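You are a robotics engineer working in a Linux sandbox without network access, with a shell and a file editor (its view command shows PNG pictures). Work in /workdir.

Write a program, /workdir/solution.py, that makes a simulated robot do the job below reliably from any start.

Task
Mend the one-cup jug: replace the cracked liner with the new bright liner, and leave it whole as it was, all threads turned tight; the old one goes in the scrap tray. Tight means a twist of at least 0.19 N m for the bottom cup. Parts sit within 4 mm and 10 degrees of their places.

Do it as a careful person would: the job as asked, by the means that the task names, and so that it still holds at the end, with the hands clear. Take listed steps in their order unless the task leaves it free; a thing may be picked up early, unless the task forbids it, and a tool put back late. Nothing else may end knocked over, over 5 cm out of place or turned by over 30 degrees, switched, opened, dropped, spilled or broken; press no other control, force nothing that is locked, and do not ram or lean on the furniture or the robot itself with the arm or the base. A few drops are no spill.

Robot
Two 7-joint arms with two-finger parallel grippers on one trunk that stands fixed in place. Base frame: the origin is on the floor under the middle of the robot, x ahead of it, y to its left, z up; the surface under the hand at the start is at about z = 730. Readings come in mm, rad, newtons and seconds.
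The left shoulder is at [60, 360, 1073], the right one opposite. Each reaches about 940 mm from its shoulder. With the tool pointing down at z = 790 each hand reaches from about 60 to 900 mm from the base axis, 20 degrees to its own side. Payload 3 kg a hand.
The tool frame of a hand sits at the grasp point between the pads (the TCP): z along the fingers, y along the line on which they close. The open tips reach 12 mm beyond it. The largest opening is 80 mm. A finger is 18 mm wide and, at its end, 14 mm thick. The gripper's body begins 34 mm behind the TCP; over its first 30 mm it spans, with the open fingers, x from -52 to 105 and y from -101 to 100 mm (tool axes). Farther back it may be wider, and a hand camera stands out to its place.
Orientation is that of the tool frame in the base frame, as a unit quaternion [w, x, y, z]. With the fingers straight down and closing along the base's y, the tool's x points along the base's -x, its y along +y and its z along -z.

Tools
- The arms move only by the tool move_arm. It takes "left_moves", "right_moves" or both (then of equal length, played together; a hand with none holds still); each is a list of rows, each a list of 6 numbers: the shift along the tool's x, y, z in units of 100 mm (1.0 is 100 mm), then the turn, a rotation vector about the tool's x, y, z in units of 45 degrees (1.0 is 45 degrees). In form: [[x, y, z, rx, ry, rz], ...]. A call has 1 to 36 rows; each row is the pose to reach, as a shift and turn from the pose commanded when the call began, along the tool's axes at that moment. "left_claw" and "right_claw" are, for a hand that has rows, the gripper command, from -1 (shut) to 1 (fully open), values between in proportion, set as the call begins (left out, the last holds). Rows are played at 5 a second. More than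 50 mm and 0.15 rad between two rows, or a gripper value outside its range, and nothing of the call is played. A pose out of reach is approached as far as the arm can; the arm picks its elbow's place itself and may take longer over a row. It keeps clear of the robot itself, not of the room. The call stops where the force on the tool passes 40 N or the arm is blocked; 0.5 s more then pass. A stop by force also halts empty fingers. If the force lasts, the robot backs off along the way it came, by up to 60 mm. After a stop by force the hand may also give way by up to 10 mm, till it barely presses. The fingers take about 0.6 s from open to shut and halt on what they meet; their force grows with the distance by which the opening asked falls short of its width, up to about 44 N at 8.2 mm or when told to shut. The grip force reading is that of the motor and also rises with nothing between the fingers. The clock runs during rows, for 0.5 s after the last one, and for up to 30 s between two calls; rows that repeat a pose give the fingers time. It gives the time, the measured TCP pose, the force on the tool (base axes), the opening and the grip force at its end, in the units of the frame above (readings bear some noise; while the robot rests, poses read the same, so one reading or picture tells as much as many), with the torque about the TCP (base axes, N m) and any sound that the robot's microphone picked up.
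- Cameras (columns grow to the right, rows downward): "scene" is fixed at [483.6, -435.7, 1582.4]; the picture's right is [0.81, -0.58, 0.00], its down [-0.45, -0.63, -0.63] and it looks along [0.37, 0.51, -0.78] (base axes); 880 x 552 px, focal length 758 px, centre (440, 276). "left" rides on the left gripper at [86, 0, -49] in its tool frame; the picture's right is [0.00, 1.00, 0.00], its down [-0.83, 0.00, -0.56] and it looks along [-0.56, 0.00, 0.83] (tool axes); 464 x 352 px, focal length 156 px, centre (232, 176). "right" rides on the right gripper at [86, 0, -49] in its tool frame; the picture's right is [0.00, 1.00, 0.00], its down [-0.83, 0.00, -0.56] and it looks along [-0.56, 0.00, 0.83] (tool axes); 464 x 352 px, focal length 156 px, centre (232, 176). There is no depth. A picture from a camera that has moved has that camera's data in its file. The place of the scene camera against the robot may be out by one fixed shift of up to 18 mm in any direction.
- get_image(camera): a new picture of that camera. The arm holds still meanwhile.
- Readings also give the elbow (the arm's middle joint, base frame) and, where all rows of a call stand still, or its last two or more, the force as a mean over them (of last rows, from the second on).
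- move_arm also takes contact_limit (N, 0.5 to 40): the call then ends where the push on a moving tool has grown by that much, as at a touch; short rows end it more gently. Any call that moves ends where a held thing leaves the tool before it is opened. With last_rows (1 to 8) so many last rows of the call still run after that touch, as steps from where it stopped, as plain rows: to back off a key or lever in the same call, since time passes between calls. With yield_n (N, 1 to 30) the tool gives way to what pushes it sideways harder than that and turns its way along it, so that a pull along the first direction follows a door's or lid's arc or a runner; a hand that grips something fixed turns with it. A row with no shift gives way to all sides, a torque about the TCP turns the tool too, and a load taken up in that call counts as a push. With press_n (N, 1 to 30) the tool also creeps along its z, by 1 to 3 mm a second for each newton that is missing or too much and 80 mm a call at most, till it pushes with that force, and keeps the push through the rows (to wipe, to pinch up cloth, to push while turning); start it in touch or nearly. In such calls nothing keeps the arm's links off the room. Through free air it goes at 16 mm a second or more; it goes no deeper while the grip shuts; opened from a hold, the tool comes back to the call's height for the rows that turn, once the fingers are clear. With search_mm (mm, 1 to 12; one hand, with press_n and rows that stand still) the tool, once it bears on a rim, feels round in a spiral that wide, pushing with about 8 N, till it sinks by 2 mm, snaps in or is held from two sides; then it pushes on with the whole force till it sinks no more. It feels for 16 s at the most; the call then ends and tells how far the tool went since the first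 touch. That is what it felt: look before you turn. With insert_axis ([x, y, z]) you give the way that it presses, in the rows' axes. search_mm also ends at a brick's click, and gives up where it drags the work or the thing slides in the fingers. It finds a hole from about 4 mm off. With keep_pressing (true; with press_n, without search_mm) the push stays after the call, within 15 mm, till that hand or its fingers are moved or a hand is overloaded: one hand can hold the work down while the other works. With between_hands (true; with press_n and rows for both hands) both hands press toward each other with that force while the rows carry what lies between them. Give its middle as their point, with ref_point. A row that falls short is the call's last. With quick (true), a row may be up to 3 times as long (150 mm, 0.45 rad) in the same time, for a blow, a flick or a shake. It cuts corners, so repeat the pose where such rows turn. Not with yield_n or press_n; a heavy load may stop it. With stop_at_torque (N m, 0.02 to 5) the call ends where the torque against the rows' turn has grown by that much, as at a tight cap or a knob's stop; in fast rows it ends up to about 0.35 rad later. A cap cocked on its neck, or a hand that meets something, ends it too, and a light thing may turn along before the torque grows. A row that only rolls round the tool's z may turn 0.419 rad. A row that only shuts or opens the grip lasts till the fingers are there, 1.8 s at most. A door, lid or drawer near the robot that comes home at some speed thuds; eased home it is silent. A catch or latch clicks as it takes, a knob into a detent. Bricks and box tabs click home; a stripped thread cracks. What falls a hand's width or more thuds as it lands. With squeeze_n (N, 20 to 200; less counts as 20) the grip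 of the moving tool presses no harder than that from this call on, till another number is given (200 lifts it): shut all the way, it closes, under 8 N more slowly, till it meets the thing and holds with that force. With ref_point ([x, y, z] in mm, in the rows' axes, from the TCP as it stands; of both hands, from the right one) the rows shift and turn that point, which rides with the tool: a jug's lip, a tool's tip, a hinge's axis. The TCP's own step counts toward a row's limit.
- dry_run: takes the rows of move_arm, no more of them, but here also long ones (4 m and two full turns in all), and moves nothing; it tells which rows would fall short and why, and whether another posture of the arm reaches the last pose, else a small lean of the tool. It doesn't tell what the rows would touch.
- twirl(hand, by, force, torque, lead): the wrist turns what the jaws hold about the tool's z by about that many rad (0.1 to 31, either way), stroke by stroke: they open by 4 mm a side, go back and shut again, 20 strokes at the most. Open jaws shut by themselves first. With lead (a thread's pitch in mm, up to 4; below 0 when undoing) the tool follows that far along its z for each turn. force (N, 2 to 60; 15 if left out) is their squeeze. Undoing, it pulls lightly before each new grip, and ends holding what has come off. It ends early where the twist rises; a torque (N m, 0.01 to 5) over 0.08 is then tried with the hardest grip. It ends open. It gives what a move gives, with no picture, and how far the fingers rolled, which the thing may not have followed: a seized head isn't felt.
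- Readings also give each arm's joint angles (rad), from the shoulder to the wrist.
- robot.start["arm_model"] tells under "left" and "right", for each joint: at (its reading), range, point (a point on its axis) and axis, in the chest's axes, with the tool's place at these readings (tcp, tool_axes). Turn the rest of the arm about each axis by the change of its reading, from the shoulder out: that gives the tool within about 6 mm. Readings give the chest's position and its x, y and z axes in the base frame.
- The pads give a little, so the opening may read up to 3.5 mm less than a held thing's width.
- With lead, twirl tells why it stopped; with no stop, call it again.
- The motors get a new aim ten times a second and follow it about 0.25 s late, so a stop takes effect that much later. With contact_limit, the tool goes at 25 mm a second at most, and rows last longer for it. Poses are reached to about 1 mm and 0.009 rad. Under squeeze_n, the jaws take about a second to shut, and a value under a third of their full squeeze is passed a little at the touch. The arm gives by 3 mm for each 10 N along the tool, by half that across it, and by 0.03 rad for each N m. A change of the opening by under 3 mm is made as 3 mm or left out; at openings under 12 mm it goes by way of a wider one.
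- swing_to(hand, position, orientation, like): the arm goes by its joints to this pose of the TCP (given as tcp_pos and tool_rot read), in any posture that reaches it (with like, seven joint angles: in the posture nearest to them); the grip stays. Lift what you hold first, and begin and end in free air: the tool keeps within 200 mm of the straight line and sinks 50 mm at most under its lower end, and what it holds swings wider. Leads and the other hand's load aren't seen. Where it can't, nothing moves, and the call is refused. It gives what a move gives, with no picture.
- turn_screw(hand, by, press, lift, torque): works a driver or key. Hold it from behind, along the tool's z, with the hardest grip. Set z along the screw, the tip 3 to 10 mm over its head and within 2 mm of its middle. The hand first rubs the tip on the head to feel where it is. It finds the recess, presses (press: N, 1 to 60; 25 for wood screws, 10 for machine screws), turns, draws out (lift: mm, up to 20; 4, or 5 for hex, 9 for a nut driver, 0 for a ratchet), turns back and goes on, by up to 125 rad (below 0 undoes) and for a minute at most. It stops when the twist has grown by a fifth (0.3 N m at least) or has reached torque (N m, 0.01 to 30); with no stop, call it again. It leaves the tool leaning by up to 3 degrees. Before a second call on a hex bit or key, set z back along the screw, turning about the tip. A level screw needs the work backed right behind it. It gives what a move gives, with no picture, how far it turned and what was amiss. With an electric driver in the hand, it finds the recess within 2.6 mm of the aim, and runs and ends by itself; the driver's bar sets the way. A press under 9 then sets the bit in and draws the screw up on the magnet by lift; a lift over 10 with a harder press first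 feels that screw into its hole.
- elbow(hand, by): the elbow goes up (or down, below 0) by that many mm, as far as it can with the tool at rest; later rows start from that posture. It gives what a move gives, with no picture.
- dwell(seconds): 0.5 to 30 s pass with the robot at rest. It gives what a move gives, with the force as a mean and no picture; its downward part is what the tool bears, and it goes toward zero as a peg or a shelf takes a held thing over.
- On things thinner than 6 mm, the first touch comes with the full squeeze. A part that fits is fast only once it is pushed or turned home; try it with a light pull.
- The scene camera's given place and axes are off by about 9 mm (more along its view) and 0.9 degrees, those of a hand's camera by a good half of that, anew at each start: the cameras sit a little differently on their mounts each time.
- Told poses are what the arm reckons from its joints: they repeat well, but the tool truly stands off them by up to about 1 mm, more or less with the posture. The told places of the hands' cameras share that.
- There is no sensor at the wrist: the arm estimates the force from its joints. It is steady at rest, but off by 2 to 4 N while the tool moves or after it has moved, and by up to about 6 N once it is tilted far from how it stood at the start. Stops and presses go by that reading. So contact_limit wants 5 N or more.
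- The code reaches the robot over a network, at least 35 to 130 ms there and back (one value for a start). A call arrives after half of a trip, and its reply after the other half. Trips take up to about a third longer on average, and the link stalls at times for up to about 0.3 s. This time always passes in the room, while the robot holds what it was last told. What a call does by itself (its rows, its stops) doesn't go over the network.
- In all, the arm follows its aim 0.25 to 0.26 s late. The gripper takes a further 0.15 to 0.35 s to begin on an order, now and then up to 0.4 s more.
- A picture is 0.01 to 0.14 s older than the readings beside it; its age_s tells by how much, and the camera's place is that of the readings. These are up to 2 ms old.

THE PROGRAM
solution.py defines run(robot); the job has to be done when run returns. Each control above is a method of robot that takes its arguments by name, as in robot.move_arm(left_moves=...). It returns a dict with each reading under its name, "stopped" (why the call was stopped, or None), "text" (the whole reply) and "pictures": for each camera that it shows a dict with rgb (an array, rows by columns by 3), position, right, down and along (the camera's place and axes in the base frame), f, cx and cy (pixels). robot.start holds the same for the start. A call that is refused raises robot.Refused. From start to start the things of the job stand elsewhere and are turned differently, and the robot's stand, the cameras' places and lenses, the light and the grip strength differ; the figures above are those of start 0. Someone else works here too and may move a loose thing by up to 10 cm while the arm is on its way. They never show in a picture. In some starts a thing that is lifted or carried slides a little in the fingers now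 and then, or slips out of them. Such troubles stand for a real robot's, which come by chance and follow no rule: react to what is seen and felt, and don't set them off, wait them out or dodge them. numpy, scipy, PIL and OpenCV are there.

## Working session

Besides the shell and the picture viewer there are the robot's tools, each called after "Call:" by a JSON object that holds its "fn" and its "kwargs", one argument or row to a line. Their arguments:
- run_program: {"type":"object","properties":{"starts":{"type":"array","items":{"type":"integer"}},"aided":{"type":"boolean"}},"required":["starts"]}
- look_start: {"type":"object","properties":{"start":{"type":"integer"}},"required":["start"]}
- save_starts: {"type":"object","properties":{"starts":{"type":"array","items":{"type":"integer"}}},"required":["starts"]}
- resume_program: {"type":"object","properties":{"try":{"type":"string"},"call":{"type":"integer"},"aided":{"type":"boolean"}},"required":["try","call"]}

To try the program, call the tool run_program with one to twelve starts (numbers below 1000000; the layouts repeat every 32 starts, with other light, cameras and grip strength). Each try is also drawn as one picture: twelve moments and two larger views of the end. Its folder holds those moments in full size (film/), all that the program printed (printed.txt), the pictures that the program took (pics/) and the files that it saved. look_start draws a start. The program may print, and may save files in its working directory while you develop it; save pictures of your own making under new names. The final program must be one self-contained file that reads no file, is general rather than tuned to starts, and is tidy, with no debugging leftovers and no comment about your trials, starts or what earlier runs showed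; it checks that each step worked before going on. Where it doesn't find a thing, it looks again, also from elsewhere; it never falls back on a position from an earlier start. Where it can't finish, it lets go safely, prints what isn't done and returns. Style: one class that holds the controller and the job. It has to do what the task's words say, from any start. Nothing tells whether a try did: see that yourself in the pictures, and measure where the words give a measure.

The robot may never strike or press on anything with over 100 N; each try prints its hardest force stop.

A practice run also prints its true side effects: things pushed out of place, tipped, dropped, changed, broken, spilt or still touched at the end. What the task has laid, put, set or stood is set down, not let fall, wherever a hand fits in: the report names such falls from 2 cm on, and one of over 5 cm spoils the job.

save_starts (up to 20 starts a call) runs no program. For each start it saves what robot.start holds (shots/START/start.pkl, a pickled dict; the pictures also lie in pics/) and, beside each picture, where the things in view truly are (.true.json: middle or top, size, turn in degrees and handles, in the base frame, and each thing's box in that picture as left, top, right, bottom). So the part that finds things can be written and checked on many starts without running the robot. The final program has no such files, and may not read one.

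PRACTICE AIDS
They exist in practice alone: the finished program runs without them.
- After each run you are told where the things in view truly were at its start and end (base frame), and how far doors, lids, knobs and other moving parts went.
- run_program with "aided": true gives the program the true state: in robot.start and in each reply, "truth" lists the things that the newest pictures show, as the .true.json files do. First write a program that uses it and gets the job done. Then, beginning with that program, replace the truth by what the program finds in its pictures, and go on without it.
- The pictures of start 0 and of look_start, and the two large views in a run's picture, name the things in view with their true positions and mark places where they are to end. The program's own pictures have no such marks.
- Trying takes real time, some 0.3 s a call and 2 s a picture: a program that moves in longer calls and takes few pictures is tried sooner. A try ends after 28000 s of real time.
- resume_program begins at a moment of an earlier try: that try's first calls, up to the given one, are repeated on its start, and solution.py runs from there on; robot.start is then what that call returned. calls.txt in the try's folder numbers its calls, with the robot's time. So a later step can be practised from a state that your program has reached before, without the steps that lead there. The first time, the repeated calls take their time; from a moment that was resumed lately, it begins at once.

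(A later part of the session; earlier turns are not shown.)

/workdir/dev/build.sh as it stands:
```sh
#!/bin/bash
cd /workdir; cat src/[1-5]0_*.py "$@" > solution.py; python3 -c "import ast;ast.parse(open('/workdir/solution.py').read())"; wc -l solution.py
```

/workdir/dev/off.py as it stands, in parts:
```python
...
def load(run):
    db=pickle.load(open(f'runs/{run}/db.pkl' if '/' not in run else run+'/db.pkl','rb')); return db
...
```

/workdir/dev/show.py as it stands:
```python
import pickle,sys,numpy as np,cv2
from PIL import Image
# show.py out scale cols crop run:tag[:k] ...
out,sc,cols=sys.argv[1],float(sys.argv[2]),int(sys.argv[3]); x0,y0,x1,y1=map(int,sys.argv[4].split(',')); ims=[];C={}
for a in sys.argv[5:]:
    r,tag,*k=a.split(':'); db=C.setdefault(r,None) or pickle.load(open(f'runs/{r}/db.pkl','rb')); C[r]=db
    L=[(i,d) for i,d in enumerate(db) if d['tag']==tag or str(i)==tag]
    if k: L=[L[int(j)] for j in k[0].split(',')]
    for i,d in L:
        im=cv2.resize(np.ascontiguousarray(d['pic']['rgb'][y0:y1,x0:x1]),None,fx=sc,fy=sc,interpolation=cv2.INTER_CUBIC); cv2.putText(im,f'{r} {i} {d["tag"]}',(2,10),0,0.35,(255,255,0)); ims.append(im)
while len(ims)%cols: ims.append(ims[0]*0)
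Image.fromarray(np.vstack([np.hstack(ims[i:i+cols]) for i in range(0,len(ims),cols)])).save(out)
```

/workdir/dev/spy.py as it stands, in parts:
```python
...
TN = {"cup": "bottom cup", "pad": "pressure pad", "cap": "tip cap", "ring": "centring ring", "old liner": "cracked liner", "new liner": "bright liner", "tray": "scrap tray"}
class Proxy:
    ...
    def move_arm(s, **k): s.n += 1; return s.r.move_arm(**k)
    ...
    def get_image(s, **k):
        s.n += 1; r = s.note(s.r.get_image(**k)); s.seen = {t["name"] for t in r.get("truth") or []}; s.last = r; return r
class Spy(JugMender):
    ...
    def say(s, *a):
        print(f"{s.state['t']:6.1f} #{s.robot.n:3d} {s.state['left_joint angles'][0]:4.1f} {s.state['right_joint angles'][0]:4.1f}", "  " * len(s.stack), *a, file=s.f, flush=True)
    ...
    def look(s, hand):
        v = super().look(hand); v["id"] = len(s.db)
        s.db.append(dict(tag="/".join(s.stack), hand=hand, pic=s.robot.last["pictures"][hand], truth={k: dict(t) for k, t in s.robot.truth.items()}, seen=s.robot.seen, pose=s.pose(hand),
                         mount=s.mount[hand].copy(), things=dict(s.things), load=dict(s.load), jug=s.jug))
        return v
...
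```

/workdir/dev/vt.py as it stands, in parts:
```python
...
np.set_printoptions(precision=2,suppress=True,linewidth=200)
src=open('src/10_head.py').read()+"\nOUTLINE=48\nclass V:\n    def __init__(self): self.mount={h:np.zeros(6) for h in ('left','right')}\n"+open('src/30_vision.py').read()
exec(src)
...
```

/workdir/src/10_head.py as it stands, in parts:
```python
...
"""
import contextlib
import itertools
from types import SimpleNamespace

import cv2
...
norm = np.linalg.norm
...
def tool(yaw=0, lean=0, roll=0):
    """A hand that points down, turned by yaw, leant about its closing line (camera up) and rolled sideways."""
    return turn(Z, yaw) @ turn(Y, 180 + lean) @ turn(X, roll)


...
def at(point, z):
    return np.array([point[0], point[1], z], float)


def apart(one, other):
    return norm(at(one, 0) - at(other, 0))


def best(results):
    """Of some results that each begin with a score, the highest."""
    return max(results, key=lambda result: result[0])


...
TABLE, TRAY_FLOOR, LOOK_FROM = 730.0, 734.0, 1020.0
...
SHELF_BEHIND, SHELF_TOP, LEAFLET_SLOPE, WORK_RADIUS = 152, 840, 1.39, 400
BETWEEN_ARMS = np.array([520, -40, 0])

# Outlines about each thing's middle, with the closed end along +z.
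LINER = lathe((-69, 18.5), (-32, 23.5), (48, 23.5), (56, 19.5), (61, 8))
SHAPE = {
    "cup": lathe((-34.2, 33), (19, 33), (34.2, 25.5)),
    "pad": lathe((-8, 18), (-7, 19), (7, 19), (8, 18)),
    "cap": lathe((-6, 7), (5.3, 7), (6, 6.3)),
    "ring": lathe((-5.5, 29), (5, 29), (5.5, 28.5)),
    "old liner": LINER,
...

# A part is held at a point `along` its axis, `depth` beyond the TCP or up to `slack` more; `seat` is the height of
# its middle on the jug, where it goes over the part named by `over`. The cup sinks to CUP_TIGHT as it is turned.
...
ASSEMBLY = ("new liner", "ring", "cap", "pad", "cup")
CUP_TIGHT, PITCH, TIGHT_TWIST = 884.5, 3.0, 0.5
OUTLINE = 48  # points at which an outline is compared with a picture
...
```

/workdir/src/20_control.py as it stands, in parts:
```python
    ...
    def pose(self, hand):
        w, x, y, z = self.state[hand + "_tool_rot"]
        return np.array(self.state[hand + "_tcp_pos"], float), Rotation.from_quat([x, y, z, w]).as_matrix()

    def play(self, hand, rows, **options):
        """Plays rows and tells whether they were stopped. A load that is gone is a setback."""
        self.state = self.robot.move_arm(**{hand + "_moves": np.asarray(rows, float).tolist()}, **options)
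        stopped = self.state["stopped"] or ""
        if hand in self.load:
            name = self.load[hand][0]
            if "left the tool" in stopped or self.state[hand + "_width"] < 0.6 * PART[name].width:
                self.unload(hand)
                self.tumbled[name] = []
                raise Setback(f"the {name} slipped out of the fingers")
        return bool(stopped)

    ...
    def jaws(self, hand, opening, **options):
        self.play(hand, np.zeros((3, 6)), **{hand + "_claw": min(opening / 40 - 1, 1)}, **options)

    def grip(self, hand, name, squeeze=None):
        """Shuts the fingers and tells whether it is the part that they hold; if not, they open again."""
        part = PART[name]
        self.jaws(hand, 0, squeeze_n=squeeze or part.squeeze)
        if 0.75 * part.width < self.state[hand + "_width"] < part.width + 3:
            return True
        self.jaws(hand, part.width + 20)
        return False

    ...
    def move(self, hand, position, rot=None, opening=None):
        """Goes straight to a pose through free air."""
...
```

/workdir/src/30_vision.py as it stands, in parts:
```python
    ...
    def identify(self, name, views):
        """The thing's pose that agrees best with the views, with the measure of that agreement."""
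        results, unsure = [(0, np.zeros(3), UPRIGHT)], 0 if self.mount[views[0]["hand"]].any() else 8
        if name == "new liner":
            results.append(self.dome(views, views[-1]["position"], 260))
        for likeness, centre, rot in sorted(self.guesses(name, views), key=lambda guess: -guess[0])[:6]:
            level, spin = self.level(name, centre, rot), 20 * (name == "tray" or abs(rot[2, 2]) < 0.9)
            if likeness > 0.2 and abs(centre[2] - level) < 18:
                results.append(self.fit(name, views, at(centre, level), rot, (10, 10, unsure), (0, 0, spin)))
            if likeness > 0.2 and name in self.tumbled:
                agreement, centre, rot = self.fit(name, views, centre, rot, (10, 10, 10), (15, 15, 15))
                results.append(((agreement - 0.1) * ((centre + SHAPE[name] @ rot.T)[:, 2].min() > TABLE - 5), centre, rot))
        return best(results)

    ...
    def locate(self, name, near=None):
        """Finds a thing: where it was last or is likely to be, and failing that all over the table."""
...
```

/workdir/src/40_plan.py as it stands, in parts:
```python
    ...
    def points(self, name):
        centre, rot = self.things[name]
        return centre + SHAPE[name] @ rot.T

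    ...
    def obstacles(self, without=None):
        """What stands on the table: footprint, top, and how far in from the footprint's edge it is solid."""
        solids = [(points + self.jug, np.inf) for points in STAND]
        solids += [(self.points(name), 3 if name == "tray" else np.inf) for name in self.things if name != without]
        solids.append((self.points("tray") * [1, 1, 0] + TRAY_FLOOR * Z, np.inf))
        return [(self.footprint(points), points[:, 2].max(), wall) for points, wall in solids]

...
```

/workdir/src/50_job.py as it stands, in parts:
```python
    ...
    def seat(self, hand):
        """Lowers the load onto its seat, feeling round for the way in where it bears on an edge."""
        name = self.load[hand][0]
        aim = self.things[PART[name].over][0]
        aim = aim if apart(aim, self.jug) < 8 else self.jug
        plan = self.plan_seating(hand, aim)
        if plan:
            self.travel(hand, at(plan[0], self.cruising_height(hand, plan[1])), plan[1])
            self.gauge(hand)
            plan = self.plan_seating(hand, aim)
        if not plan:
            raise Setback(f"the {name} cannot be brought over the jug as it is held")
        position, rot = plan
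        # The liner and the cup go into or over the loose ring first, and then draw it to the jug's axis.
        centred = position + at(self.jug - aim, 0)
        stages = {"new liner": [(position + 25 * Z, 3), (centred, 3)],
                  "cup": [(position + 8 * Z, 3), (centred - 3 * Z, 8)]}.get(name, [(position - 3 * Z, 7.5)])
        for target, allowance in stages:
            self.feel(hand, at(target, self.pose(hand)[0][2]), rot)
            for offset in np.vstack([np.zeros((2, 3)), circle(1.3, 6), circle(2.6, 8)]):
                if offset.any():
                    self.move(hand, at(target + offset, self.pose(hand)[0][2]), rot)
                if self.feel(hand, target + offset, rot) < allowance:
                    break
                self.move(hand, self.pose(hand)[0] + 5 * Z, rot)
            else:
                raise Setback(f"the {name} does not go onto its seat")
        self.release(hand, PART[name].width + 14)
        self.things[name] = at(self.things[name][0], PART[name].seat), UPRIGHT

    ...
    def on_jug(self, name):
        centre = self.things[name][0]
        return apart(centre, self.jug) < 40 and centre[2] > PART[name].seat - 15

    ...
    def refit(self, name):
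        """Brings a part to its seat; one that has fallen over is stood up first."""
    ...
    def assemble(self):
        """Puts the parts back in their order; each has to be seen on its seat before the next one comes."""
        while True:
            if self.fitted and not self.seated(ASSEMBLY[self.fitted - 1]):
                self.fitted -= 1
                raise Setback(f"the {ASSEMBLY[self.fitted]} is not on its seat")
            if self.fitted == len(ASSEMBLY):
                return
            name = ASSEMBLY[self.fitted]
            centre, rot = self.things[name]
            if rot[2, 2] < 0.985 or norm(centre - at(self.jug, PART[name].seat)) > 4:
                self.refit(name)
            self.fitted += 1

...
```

```bash
cd /workdir; cat > dev/res.py <<'EOF'
def restore(s, run, k):
    db = pickle.load(open(f"/workdir/runs/{run}/db.pkl", "rb")); d = db[k]
    for e in db[:k + 1]: s.mount[e["hand"]] = e["mount"].copy()
    s.things = dict(d["things"]); s.load = dict(d["load"]); s.jug = d["jug"]
def tru(s, name, cam="left"):
    s.robot.get_image(camera=cam); t = s.robot.truth.get(TN[name])
    if TN[name] not in s.robot.seen: s.robot.get_image(camera="scene"); t = s.robot.truth.get(TN[name])
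    return t and (t["centre"], t["tilt"], t["size"], TN[name] in s.robot.seen)
EOF
cat > dev/c3.py <<'EOF'
def mend(s):
    restore(s, "042_start31", 59)
    c = np.array([518, -39, 0.]); 
    s.move("left", at(c, 743.5), tool())
    s.jaws("left", 0, squeeze_n=20); print("sq20", s.state["left_width"], s.state["left_grip_force"], tru(s, "ring")); s.stack.append("x"); s.look("left")
    s.jaws("left", 70); print(tru(s, "ring"))
    for w in (57, 55, 53, 51, 48):
        c = at(tru(s, "ring")[0], 0)
        s.move("left", at(c, 743.5), tool())
        s.jaws("left", w); a = (s.state["left_width"], s.state["left_grip_force"]); s.look("left")
        s.move("left", at(c, 755)); r = tru(s, "ring"); s.look("left")
        s.move("left", at(c, 743.5)); s.jaws("left", 70)
        print(w, a, r)
Spy.mend = mend
EOF
dev/build.sh dev/spy.py dev/res.py dev/c3.py
```

```text
1089 solution.py
```

Call:
{"fn": "resume_program", "kwargs": {
  "try": "042_start31",
  "call": 228,
  "aided": true
}}

```text
start 31: the program ran to its end; ended at 380 s after 50 calls; force stops 0; side effects: rw ring is still touched; picture: runs/043_start31/film.png
truly, at the start (base frame, mm): one-cup jug middle [808.0, 110.0, 802.0], turned -90.0 degrees; bright liner middle [708.0, 73.0, 799.0], turned -150.0 degrees; bottom cup middle [808.0, 130.0, 885.0], turned -90.0 degrees; scrap top [814.0, -113.0, 734.0], turned -121.0 degrees; scrap tray middle [814.0, -113.0, 747.0], turned -121.0 degrees
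truly, at the end (base frame, mm): one-cup jug middle [817.0, 112.0, 802.0], turned -63.0 degrees; bright liner middle [809.0, 130.0, 823.0], turned -150.0 degrees; centring ring middle [516.0, -39.0, 735.0], turned 157.0 degrees; tip cap middle [597.0, 115.0, 736.0], turned -63.0 degrees; bottom cup middle [659.0, 206.0, 764.0], turned 120.0 degrees; cracked liner middle [808.0, -113.0, 758.0], turned -29.0 degrees; scrap top [814.0, -113.0, 734.0], turned -121.0 degrees; scrap tray middle [814.0, -113.0, 747.0], turned -121.0 degrees
sq20 26.8 22.0 ([518.0, -39.0, 736.0], 180, [58.0, 58.0, 11.0], True)
([518.0, -39.0, 735.0], 180, [58.0, 58.0, 11.0], True)
57 (57.2, 0.1) ([518.0, -40.0, 735.0], 180, [58.0, 58.0, 11.0], True)
55 (56.6, 0.8) ([517.0, -39.0, 744.0], 180, [58.0, 58.0, 11.0], True)
53 (53.2, 1.4) ([517.0, -39.0, 742.0], 180, [58.0, 58.0, 11.0], True)
51 (49.4, 0.1) ([516.0, -40.0, 741.0], 180, [58.0, 58.0, 11.0], True)
Traceback (most recent call last):
  File "solution.py", line 1062, in run
    try: s.mend()
         ~~~~~~^^
  File "solution.py", line 1087, in mend
    s.move("left", at(c, 743.5)); s.jaws("left", 70)
    ~~~~~~^^^^^^^^^^^^^^^^^^^^^^
  File "solution.py", line 199, in move
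    raise Setback(f"the {hand} hand fell short")
InterruptedError: the left hand fell short

rel yaw 183.0
```

```bash
cd /workdir; python3 dev/show.py /tmp/m.png 2 4 130,170,334,352 043_start31:0 043_start31:1 043_start31:2 043_start31:3 043_start31:4 043_start31:5 043_start31:6 043_start31:7 043_start31:8 043_start31:9 043_start31:10; cat runs/043_start31/log.txt | tail
```

```text
Traceback (most recent call last):
  File "solution.py", line 1062, in run
    try: s.mend()
         ~~~~~~^^
  File "solution.py", line 1087, in mend
    s.move("left", at(c, 743.5)); s.jaws("left", 70)
    ~~~~~~^^^^^^^^^^^^^^^^^^^^^^
  File "solution.py", line 199, in move
    raise Setback(f"the {hand} hand fell short")
InterruptedError: the left hand fell short
```

View /tmp/m.png

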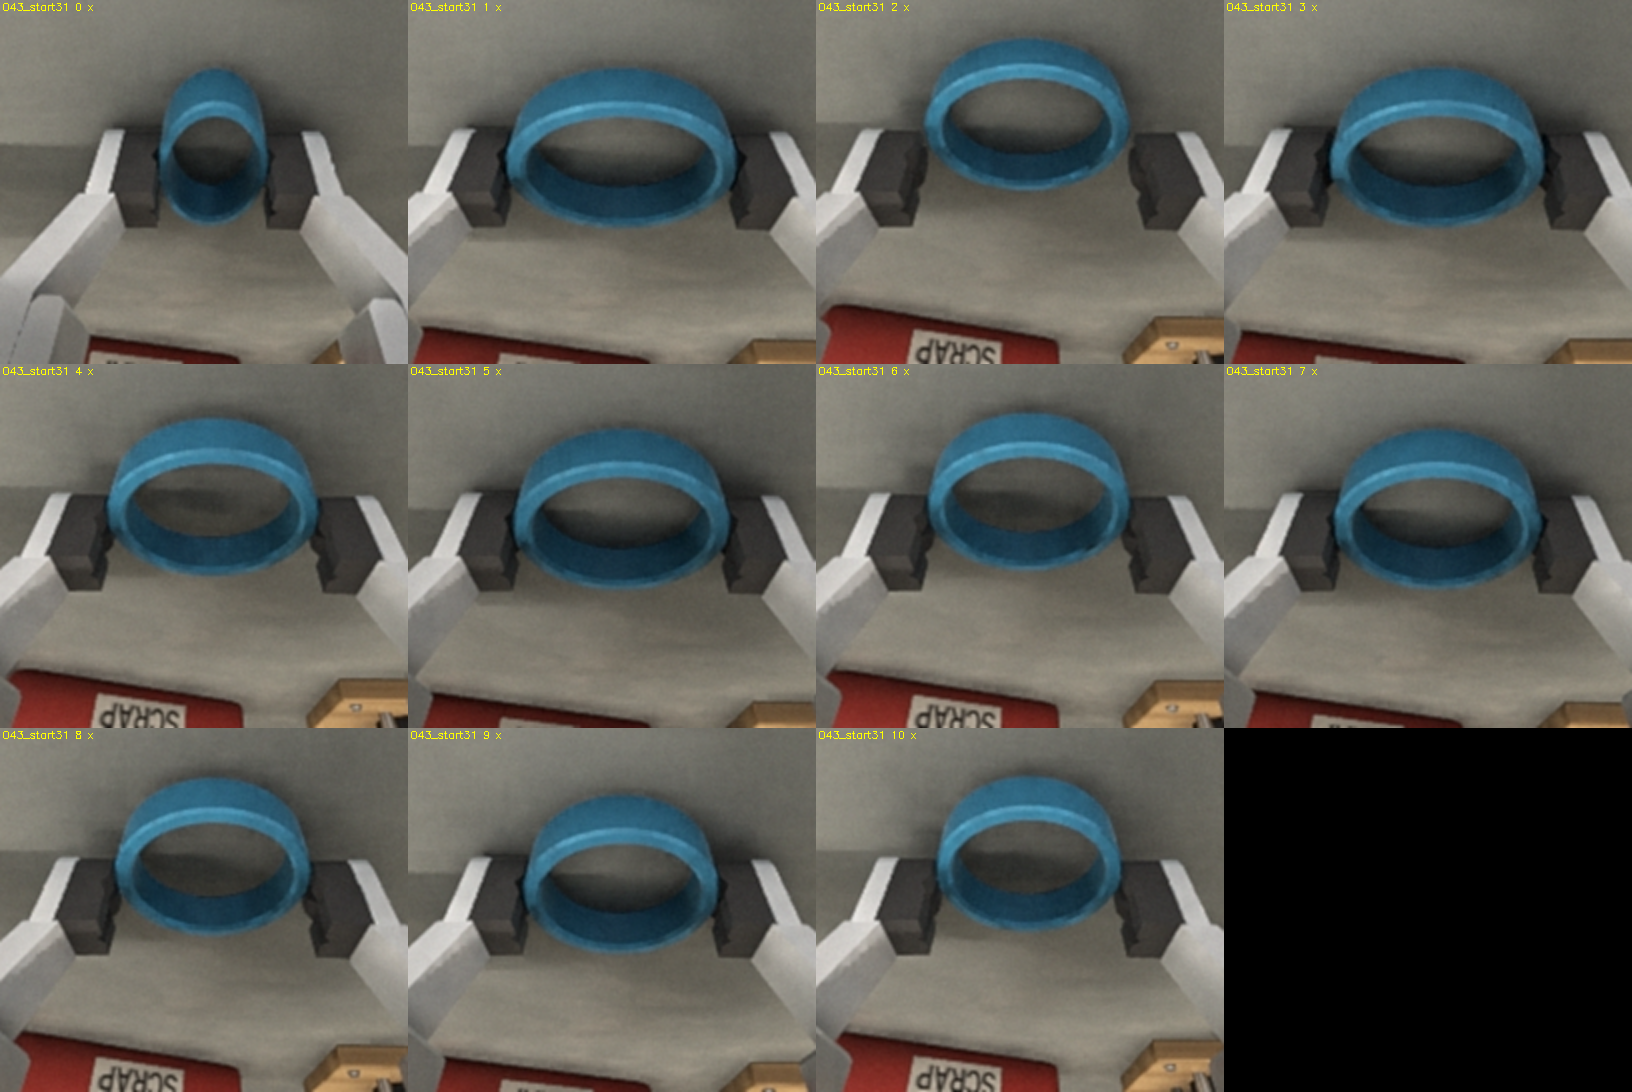

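```bash
cd /workdir; grep -l "slipped\|left the tool" runs/*/printed.txt runs/*/log.txt 2>/dev/null; grep -h "slipped\|left the tool" runs/*/printed.txt | cut -c1-200; for r in runs/03[0-6]_* runs/042_*; do [ -f $r/log.txt ] && echo $r $(grep -A1 "> gauge" $r/log.txt | grep "fit " | sed 's/.*fit \([a-z]*\).*moved \[ *[-0-9.]* *[-0-9.]* *\([-0-9.]*\) *\].*/\1 \2/' | tr '\n' ' ') $(grep -c thud $r/log.txt) $(grep -c Setback $r/printed.txt); done
```

```text
runs/006_start0/printed.txt
runs/007_start0/printed.txt
runs/008_start0/printed.txt
runs/010_start1/printed.txt
runs/011_start1/printed.txt
runs/014_start1/printed.txt
runs/015_start1/printed.txt
go left t 174.2 [757.4, 78.6, 920.3] [-0.001, 0.0, 1.0, 0.002] F [-0.8, -0.1, -1.4] T [-0.15, -0.22, -0.07] w 41.4 g 0.1 stop stopped in row 8 (left hand): the held thing left the tool; the commanded 
go left t 195.9 [756.7, 78.8, 929.8] [0.0, 0.001, 1.0, 0.001] F [1.8, -1.1, -0.8] T [0.01, 0.01, -0.11] w 41.4 g 0.0 stop stopped in row 6 (left hand): the held thing left the tool; the commanded pose
go left t 179.4 [756.6, 78.7, 909.7] [-0.003, 0.0, 1.0, 0.003] F [1.2, -0.9, -0.1] T [0.06, 0.05, -0.04] w 43.5 g 0.0 stop stopped in row 5 (left hand): the held thing left the tool; the commanded pos
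go left t 174.3 [757.0, 78.8, 914.2] [0.002, 0.0, 1.0, -0.001] F [-0.6, -0.2, -1.3] T [-0.09, -0.16, -0.14] w 7.5 g 0.1 stop stopped in row 4 (left hand): the held thing left the tool; the commanded p
go left t 185.9 [757.6, 78.8, 915.1] [0.002, 0.0, 1.0, -0.001] F [0.2, 1.9, -1.3] T [-0.24, -0.08, -0.1] w 0.0 g 31.8 stop stopped in row 5 (left hand): the held thing left the tool; the commanded pos
go left t 228.2 [756.9, 78.5, 915.2] [-0.002, 0.0, 1.0, -0.001] F [-0.7, -1.0, -0.2] T [-0.09, -0.35, -0.04] w 33.6 g 0.0 stop stopped in row 4 (left hand): the held thing left the tool; the commanded
lifted left t 176.4 [706.9, 30.3, 925.7] [0.002, 0.001, 1.0, -0.003] F [0.1, -0.2, -1.1] T [-0.05, -0.01, -0.16] w 33.8 g 0.0 stop stopped in row 7 (left hand): the held thing left the tool; the comma
lifted left t 202.2 [707.4, 29.1, 935.9] [0.002, 0.003, 1.0, -0.001] F [-2.3, 0.8, 0.0] T [-0.17, -0.22, -0.1] w 33.3 g 0.1 stop stopped in row 8 (left hand): the held thing left the tool; the command
stopped in row 3 (left hand): the held thing left the tool; the commanded pose is now the measured one
stopped in row 3 (left hand): the held thing left the tool; the commanded pose is now the measured one
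45 1.4 57.0 0.4 -2.0 [707.0, 30.0, 893.0] [58.0, 58.0, 11.0] 14.2 0 stopped in row 5 (left hand): the held thing left the tool; 
45 1.4 56.2 0.9 -1.5 [706.0, 31.0, 896.0] [58.0, 58.0, 11.0] 9.6 0 stopped in row 5 (left hand): the held thing left the tool; 
45 1.1 56.0 0.0 -0.6 [706.0, 30.0, 905.0] [58.0, 58.0, 11.0] 14.0 0 stopped in row 3 (left hand): the held thing left the tool; 
45 1.2 54.2 0.3 -1.5 [706.0, 30.0, 901.0] [58.0, 58.0, 11.0] 13.5 0 stopped in row 4 (left hand): the held thing left the tool; 
45 1.3 51.8 0.1 -1.0 [707.0, 30.0, 898.0] [58.0, 58.0, 11.0] 15.6 0 stopped in row 4 (left hand): the held thing left the tool; 
up 1.4 [705.8, 31.1, 919.4] 16.2 0.0 [-0.3, 0.4, -0.9] [703.0, 29.0, 878.0] 41.4 15 stopped in row 4 (left hand): the held thing left the tool; 
up 0.8 [705.0, 30.3, 921.5] 46.7 0.0 [-0.4, -0.3, -0.8] [704.0, 29.0, 877.0] 44.5 12 stopped in row 2 (left hand): the held thing left the tool; 
runs/030_start0 0 0
runs/030_start12 0 0
runs/030_start13 0 0
runs/030_start14 0 0
runs/030_start16 0 0
runs/030_start19 0 0
runs/030_start22 0 0
runs/030_start24 0 0
runs/030_start3 0 0
runs/030_start5 0 0
runs/030_start7 0 0
runs/030_start9 0 0
runs/031_start25 0 0
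runs/031_start27 0 0
runs/031_start28 0 0
runs/031_start29 0 0
runs/031_start30 0 0
runs/031_start31 0 0
runs/031_start34 0 0
runs/031_start40 0 0
runs/032_start1 0 0
runs/032_start2 cup -4.1 pad 0.8 cap 0.8 0 12
runs/032_start4 0 0
runs/033_start2 0 0
runs/034_start2 0 0
runs/035_start1 cup 1.5 pad 0.8 cap 0.8 cap 0.9 pad 1. cup 1.6 0 12
runs/035_start2 cup -3.5 pad 0.7 cap 0.7 cap 0.5 pad 1.4 cup -0.6 0 12
runs/035_start4 cup 2.6 pad 1.4 cap 0.9 cap 1.2 pad 1.1 cup 2.2 0 12
runs/036_start0 cup -1.6 pad 1.3 cap 1.1 cap 0.9 pad 1.8 cup -3.6 0 0
runs/036_start12 cup 2.5 pad 1.4 cap 1. cap -6.3 pad 1.4 cup 2.4 0 0
runs/036_start14 cup 0.1 pad 0.3 cap 1.2 cap 1.5 pad 2.1 cup -3.2 0 0
runs/036_start16 cup 1.8 pad 1.4 cap -0. cap 0.4 pad 1.1 cup 2.2 0 0
runs/036_start19 cup -0.4 pad 0.8 cap 1.1 0 5
runs/036_start22 cup 2.2 pad 2.1 cap 1. cap 1.6 pad 1.2 cup 3. 0 0
runs/036_start28 cup 1.8 pad 1.2 cap 0.2 cap 2. pad 1.3 cup 2.2 0 1
runs/036_start3 cup 2.1 pad 1.9 cap 1.1 cap 2.2 pad 1.7 cup 2.7 0 0
runs/036_start31 cup -2.4 pad 1.5 cap 0.7 cap 1.8 pad 2.1 1 5
runs/036_start5 cup 2. pad 1.7 cap 1.3 cap 2. pad 1.3 cup 2.4 0 0
runs/036_start7 cup 2.2 pad 1.1 cap 1.2 cap 1. pad 1.3 cup 2.2 0 1
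runs/036_start9 cup 0.6 pad 1.1 cap 0.8 cap 2. pad 1.7 1 5
runs/042_start10 cup 0.6 pad 1.5 cap 0.7 cap 1.4 pad 0.9 cup -0.2 0 0
runs/042_start11 cup 0. pad 1. cap 0.5 cap 1.2 pad 0.7 cup -0.2 0 0
runs/042_start19 cup -0.3 pad 1. cap 1.1 cap 1.1 pad 1.2 cup -1. 0 0
runs/042_start25 cup 1.4 pad 1.7 cap 1.4 cap 0.7 pad 1.1 cup 0.4 0 0
runs/042_start28 cup -0.4 pad 0.5 cap 1.5 cap 2.1 pad 1.6 cup 0. 0 0
runs/042_start30 cup 0.5 pad 0.9 cap 0.7 cap 2.3 pad 1.7 cup -2.7 0 0
runs/042_start31 cup -0.5 pad 1.6 cap 1.3 1 5
runs/042_start7 cup 0.5 pad 1.6 cap 1.7 cap 1.7 pad 1.2 cup 0.7 0 0
runs/042_start8 cup 0.4 pad 1.8 cap 1.2 cap 2.2 pad 1.3 cup 0.8 0 0
runs/042_start9 cup -0.3 pad 0.6 cap 0.8 cap 2. pad 1.1 cup -0.2 0 0
```

```bash
cd /workdir; ls runs | head -60 | tr '\n' ' '; echo; grep -n -i "thud\|slip\|lost\|gone" runs/01[6-9]*/printed.txt runs/02*/printed.txt runs/03[01]*/printed.txt | cut -c1-260 | head -30
```

```text
003_start0 004_start0 005_start0 006_start0 007_start0 008_start0 009_start0 009_start1 009_start3 009_start4 009_start5 009_start6 010_start1 011_start1 012_start0 013_start1 013_start10 013_start3 013_start5 013_start8 014_start1 015_start1 016_start1 017_start1 018_start1 019_start1 020_start1 021_start1 022_start1 023_start0 023_start2 023_start4 023_start6 024_start0 024_start4 025_start10 025_start11 025_start12 025_start13 025_start14 025_start2 025_start3 025_start5 025_start6 025_start7 025_start8 025_start9 026_start6 027_start1 028_start1 029_start2 030_start0 030_start12 030_start13 030_start14 030_start16 030_start19 030_start22 030_start24 030_start3 
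runs/023_start0/printed.txt:2:LOST 76.4 [756.7, 78.6, 982.3] w 38.4 g 0.0 l; the commanded pose is now the measured one ('bottom cup', [766.0, 72.0, 895.0], 7, True)
runs/023_start0/printed.txt:4:LOST 91.6 [765.5, 72.0, 973.8] w 46.8 g 0.1 l; the commanded pose is now the measured one ('bottom cup', [762.0, 73.0, 895.0], 5, True)
runs/023_start0/printed.txt:6:LOST 104.2 [762.7, 72.5, 972.8] w 45.3 g 0.1 l; the commanded pose is now the measured one ('bottom cup', [758.0, 79.0, 889.0], 0, True)
runs/023_start0/printed.txt:8:LOST 118.0 [757.0, 78.9, 999.3] w 44.4 g 0.1 l; the commanded pose is now the measured one ('bottom cup', [760.0, 66.0, 894.0], 10, True)
runs/023_start0/printed.txt:10:LOST 131.6 [759.9, 66.7, 983.1] w 33.3 g 0.0 l; the commanded pose is now the measured one ('bottom cup', [759.0, 68.0, 894.0], 8, True)
runs/025_start6/printed.txt:14:LOST 163.2 [758.0, 181.0, 966.9] w 0.0 g 25.1 l; the commanded pose is now the measured one ('cracked liner', [758.0, 182.0, 823.0], 0, True)
runs/025_start6/printed.txt:24:LOST 305.8 [605.7, 138.2, 939.6] w 30.5 g 0.0 l; the commanded pose is now the measured one ('pressure pad', [501.0, 63.0, 751.0], 50, True)
runs/027_start1/printed.txt:3:['heard: thud']
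runs/027_start1/printed.txt:6:['heard: thud']
runs/028_start1/printed.txt:1:['heard: thud']
runs/028_start1/printed.txt:4:['heard: thud']
```

```bash
cd /workdir; grep -h " grip [lr]" runs/042_*/log.txt runs/036_*/log.txt | grep -v "plan_\|!" | sed 's/.*grip \([a-z]*\) \([a-z ]*\) \[.*w \(.*\)/\1_\2 \3/; s/ liner/liner/' | sort -k1,1 -k2,2n | awk '{a[$1]=a[$1]" "$2; n[$1]++} END{for(k in a){split(a[k],b," "); print k, n[k], b[1], b[2], b[int(n[k]/2)], b[n[k]-1], b[n[k]]}}'; cat runs/025_start6/printed.txt | cut -c1-200 | head -30; cat runs/028_start1/printed.txt | cut -c1-250
```

```text
left_cup 256 64.8 65.0 65.3 65.9 65.9
left_newliner 21 45.6 45.7 46.0 46.2 46.2
left_oldliner 25 43.2 43.7 44.4 67.3 67.4
right_oldliner 22 45.6 45.7 46.0 46.2 46.8
left_ring 8 77.6 77.8 78.0 78.4 78.4
left_cap 42 12.9 13.0 13.2 13.3 13.3
left_pad 42 35.6 35.7 36.0 36.3 36.4
stroke 32.0 [758.9, 180.4, 919.1] w 51.0 g 31.7  ('bottom cup', [759.0, 181.0, 887.0], 1, True) ('one-cup jug', [767.0, 163.0, 802.0], 1, True)
[0.394, 0.705, -0.187, 1.44, 0.143, 1.014, 1.569] [-0.4, -1.4, -0.4] [-0.12, -0.08, 0.1]
stroke 43.1 [758.5, 180.0, 921.6] w 50.5 g 32.3  ('bottom cup', [759.0, 182.0, 889.0], 1, True) ('one-cup jug', [767.0, 163.0, 802.0], 1, True)
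[0.407, 0.705, -0.202, 1.435, 0.152, 1.025, 1.569] [-1.1, -1.8, -0.5] [0.24, 0.06, -0.06]
stroke 54.3 [758.6, 180.6, 924.0] w 50.5 g 32.3  ('bottom cup', [759.0, 182.0, 892.0], 1, True) ('one-cup jug', [767.0, 163.0, 802.0], 1, True)
[0.393, 0.698, -0.185, 1.436, 0.14, 1.023, 1.578] [-0.5, -1.5, -1.9] [-0.06, -0.1, 0.05]
stroke 66.0 [758.1, 180.4, 925.5] w 50.8 g 31.5  ('bottom cup', [758.0, 182.0, 893.0], 1, True) ('one-cup jug', [767.0, 163.0, 802.0], 0, True)
[0.407, 0.696, -0.201, 1.438, 0.147, 1.025, 1.574] [-0.7, -1.2, -1.1] [0.08, -0.02, -0.04]
off 66.0 [758.1, 180.4, 925.5] w 50.8 g 31.5  ('bottom cup', [758.0, 182.0, 894.0], 1, True)
SLID [-1.7  0.7  1.2] 74.4 [540.4, 360.1, 999.7] w 50.8 g 31.9  ('bottom cup', [542.0, 361.0, 967.0], 1, True)
set bottom cup dz 0.2 [2. 0.] 764.0 0
set pressure pad dz 0.8 [0. 0.] 738.0 0
set tip cap dz 0.8 [0. 0.] 736.0 0
LOST 163.2 [758.0, 181.0, 966.9] w 0.0 g 25.1 l; the commanded pose is now the measured one ('cracked liner', [758.0, 182.0, 823.0], 0, True)
   then 167.1 [758.2, 181.2, 1027.0] w 70.2 g 0.1  ('cracked liner', [758.0, 182.0, 823.0], 0, True)
tray moved [0. 0.]
set cracked liner dz 0.5 [1. 1.] 757.0 90
tray moved [0. 0.]
liner moved [   6. -139.] [0. 0.]
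in 241.2 [758.0, 180.6, 925.1] w 59.9 g 0.0  ('bright liner', [758.0, 180.0, 823.0], 0, True) ('centring ring', [758.0, 180.0, 868.0], 0, True)
centred 251.6 [757.9, 179.8, 924.9] w 60.2 g 0.0  ('bright liner', [758.0, 181.0, 823.0], 0, True) ('centring ring', [758.0, 181.0, 868.0], 0, True)
centred 264.2 [757.9, 179.9, 925.5] w 60.2 g 0.1  ('bright liner', [759.0, 180.0, 823.0], 0, True) ('centring ring', [759.0, 180.0, 868.0], 0, True)
set tip cap dz -1.4 [0. 0.] 890.0 0
LOST 305.8 [605.7, 138.2, 939.6] w 30.5 g 0.0 l; the commanded pose is now the measured one ('pressure pad', [501.0, 63.0, 751.0], 50, True)
   then 309.8 [606.1, 138.8, 999.5] w 61.6 g 0.2  ('pressure pad', [475.0, -11.0, 738.0], 180, True)
TILTED 314.6 [475.7, -10.4, 781.4] w 55.6 g 0.1  ('pressure pad', [475.0, -11.0, 738.0], 180, True)
GAVE UP
['heard: thud']
    cracked liner [590.0, -45.0, 754.0] [47.0, 47.0, 138.0] yaw 1.0 tilt 90 [722.0, 785.0]
    cracked liner [590.0, -45.0, 754.0] [47.0, 47.0, 138.0] yaw 1.0 tilt 90 [722.0, 785.0]
['heard: thud']
    bright liner [589.0, 300.0, 754.0] [47.0, 47.0, 138.0] yaw -180.0 tilt 90 [722.0, 785.0]
    bright liner [589.0, 300.0, 754.0] [47.0, 47.0, 138.0] yaw -180.0 tilt 90 [722.0, 785.0]
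```

```bash
cd /workdir; python3 dev/show.py /tmp/m.png 1.6 2 0,0,464,352 028_start1:7 028_start1:8 028_start1:9 028_start1:10
```

```text
(no output)
```

View /tmp/m.png

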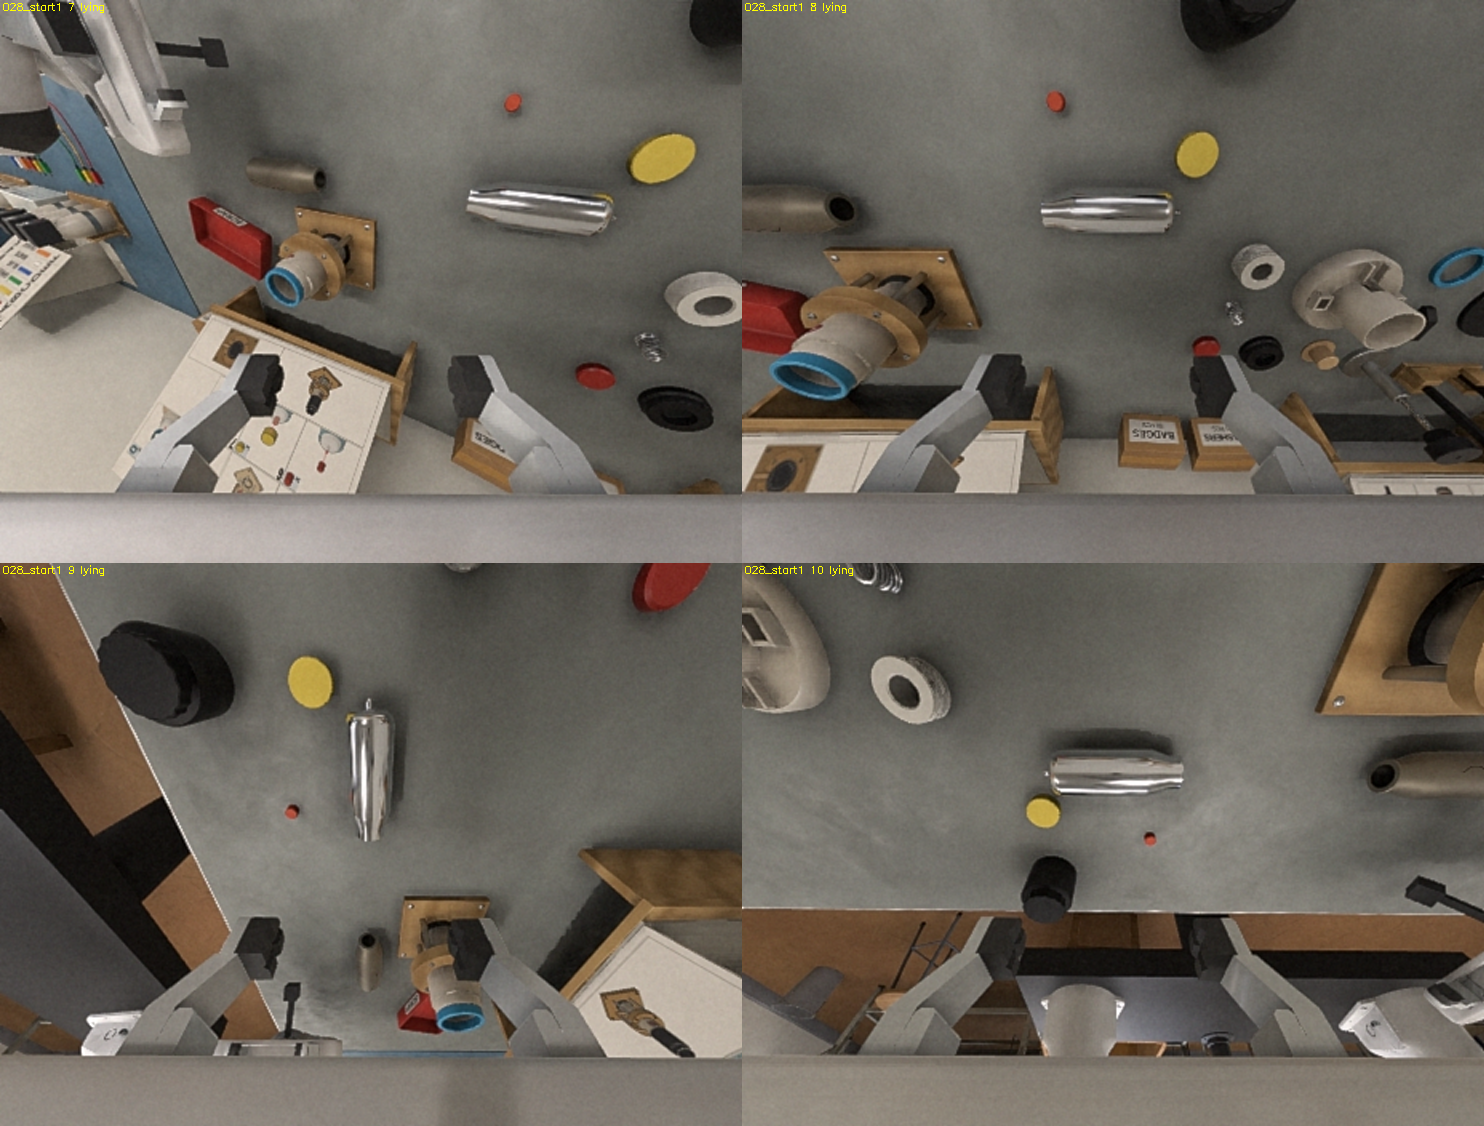

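```bash
cd /workdir; python3 - <<'EOF'
import re
def sub(f, a, b, n=1):
    s = open(f).read(); assert s.count(a) >= 1, (f, a); open(f, 'w').write(s.replace(a, b, n))
H='src/10_head.py'
s=open(H).read()
i=s.index('# A part is held at'); j=s.index('CUP_TIGHT, PITCH')
s=s[:i]+'''# A part is held at a point `along` its axis, `depth` beyond the TCP or up to `slack` more, and the fingers then read
# between `least` and its width (the ring is soft). `seat` is the height of its middle on the jug, where it goes over
# the part named by `over`. The cup sinks to CUP_TIGHT as it is turned.
Part = collections.namedtuple("Part", "width least along depth slack squeeze seat over")
PART = {
    "cup": Part(width=66, least=50, along=5, depth=0, slack=12, squeeze=30, seat=892, over="ring"),
    "pad": Part(width=38, least=28, along=0, depth=7, slack=4.5, squeeze=20, seat=892, over="cap"),
    "cap": Part(width=14, least=9, along=0, depth=7.5, slack=4.2, squeeze=20, seat=890, over="ring"),
    "ring": Part(width=58, least=15, along=0, depth=7.5, slack=4, squeeze=20, seat=867.5, over=None),
    "old liner": Part(width=47, least=35, along=45.5, depth=8, slack=12, squeeze=30, seat=823, over="ring"),
    "new liner": Part(width=47, least=35, along=45.5, depth=8, slack=12, squeeze=30, seat=823, over="ring"),
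}
ASSEMBLY = ("ring", "new liner", "ring", "cap", "pad", "cup")  # the ring is checked again once the liner has passed
'''+s[j:]
s=s.replace("import contextlib\nimport itertools\nfrom types import SimpleNamespace\n","import collections\nimport contextlib\nimport itertools\n")
open(H,'w').write(s)
C='src/20_control.py'
sub(C,'self.state[hand + "_width"] < 0.6 * PART[name].width','self.state[hand + "_width"] < PART[name].least')
sub(C,'if 0.75 * part.width < self.state[hand + "_width"] < part.width + 3:','if part.least < self.state[hand + "_width"] < part.width + 1.2:')
P='src/40_plan.py'
sub(P,'''        solids += [(self.points(name), 3 if name == "tray" else np.inf) for name in self.things if name != without]
''','''        solids += [(self.points(name) + RING_BERTH * Z * (name == "ring"), 3 if name == "tray" else np.inf)
                   for name in self.things if name != without]
''')
sub(H,'BETWEEN_ARMS = np.array([520, -40, 0])\n','BETWEEN_ARMS = np.array([520, -40, 0])\nRING_BERTH = 1.7  # the finger tips keep so much higher over the ring, as they would take it along with a liner\n')
sub(P,'''        aim = self.things[PART[name].over][0]
        aim = aim if apart(aim, self.jug) < 8 else self.jug
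''','''        aim = self.things[PART[name].over][0] if PART[name].over else self.jug
''')
sub(P,'''                  "cup": [(position + 8 * Z, 3), (centred - 3 * Z, 8)]}.get(name, [(position - 3 * Z, 7.5)])''',
'''                  "cup": [(position + 8 * Z, 3), (centred - 3 * Z, 8)],
                  "ring": [(position - Z, 22)]}.get(name, [(position - 3 * Z, 7.5)])''')
J='src/50_job.py'
sub(J,'''        if name == "new liner":
            self.locate(name)
        for _ in range(7):''','''        if name == "new liner" and not self.on_jug(name):
            self.locate(name)
        for _ in range(7):''')
sub(J,'''            centre, rot = self.things[name]
            if rot[2, 2] < 0.985 or norm(centre - at(self.jug, PART[name].seat)) > 4:
                self.refit(name)
''','''            if name != "ring" or name in self.tumbled:
                self.refit(name)
''')
V='src/30_vision.py'
sub(V,'''                results.append(((agreement - 0.1) * ((centre + SHAPE[name] @ rot.T)[:, 2].min() > TABLE - 5), centre, rot))
        return best(results)''','''                if (centre + SHAPE[name] @ rot.T)[:, 2].min() > TABLE - 5:
                    results.append((agreement - 0.2, centre, rot))  # to lean on something is the less likely way
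        return best(result for result in results
                    if not result[0] or self.jug is None or apart(result[1], self.jug) < WORK_RADIUS)''')
EOF
cat > dev/drop.py <<'EOF'
# test harness: lets go of chosen parts in mid-carry
_move = Spy.move
def dropping(s, hand, position, rot=None, opening=None):
    if not hasattr(s, "drops"):
        seed = int(abs(s.robot.start["left_tcp_pos"][0] * 10)) + SALT; s.rng = np.random.default_rng(seed); s.setbacks = SETBACKS
        s.drops = list(PLANS[s.rng.integers(len(PLANS))]); print("plan", s.drops)
    if hand in s.load:
        key = (s.load[hand][0], s.stack[0].split()[0], hand); p = s.pose(hand)[0]
        if key in s.drops and apart(p, position) > 60:
            s.drops.remove(key); _move(s, hand, p + s.rng.uniform(0.1, 0.9) * (position - p))
            s.say("DROP", key, s.pose(hand)[0])
            for claw in (1, -1): s.state = s.robot.move_arm(**{hand + "_moves": [[0] * 6] * 3, hand + "_claw": claw})
            s.play(hand, np.zeros((1, 6)))
    return _move(s, hand, position, rot, opening)
Spy.move = dropping
SALT, SETBACKS = 0, 2
PLANS = [[("new liner", "assemble", "left")]]
EOF
dev/build.sh dev/spy.py
```

```text
1071 solution.pyTraceback (most recent call last):
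  File "<stdin>", line 32, in <module>
  File "<stdin>", line 3, in sub
AssertionError: ('src/40_plan.py', '        aim = self.things[PART[name].over][0]\n        aim = aim if apart(aim, self.jug) < 8 else self.jug\n')
```

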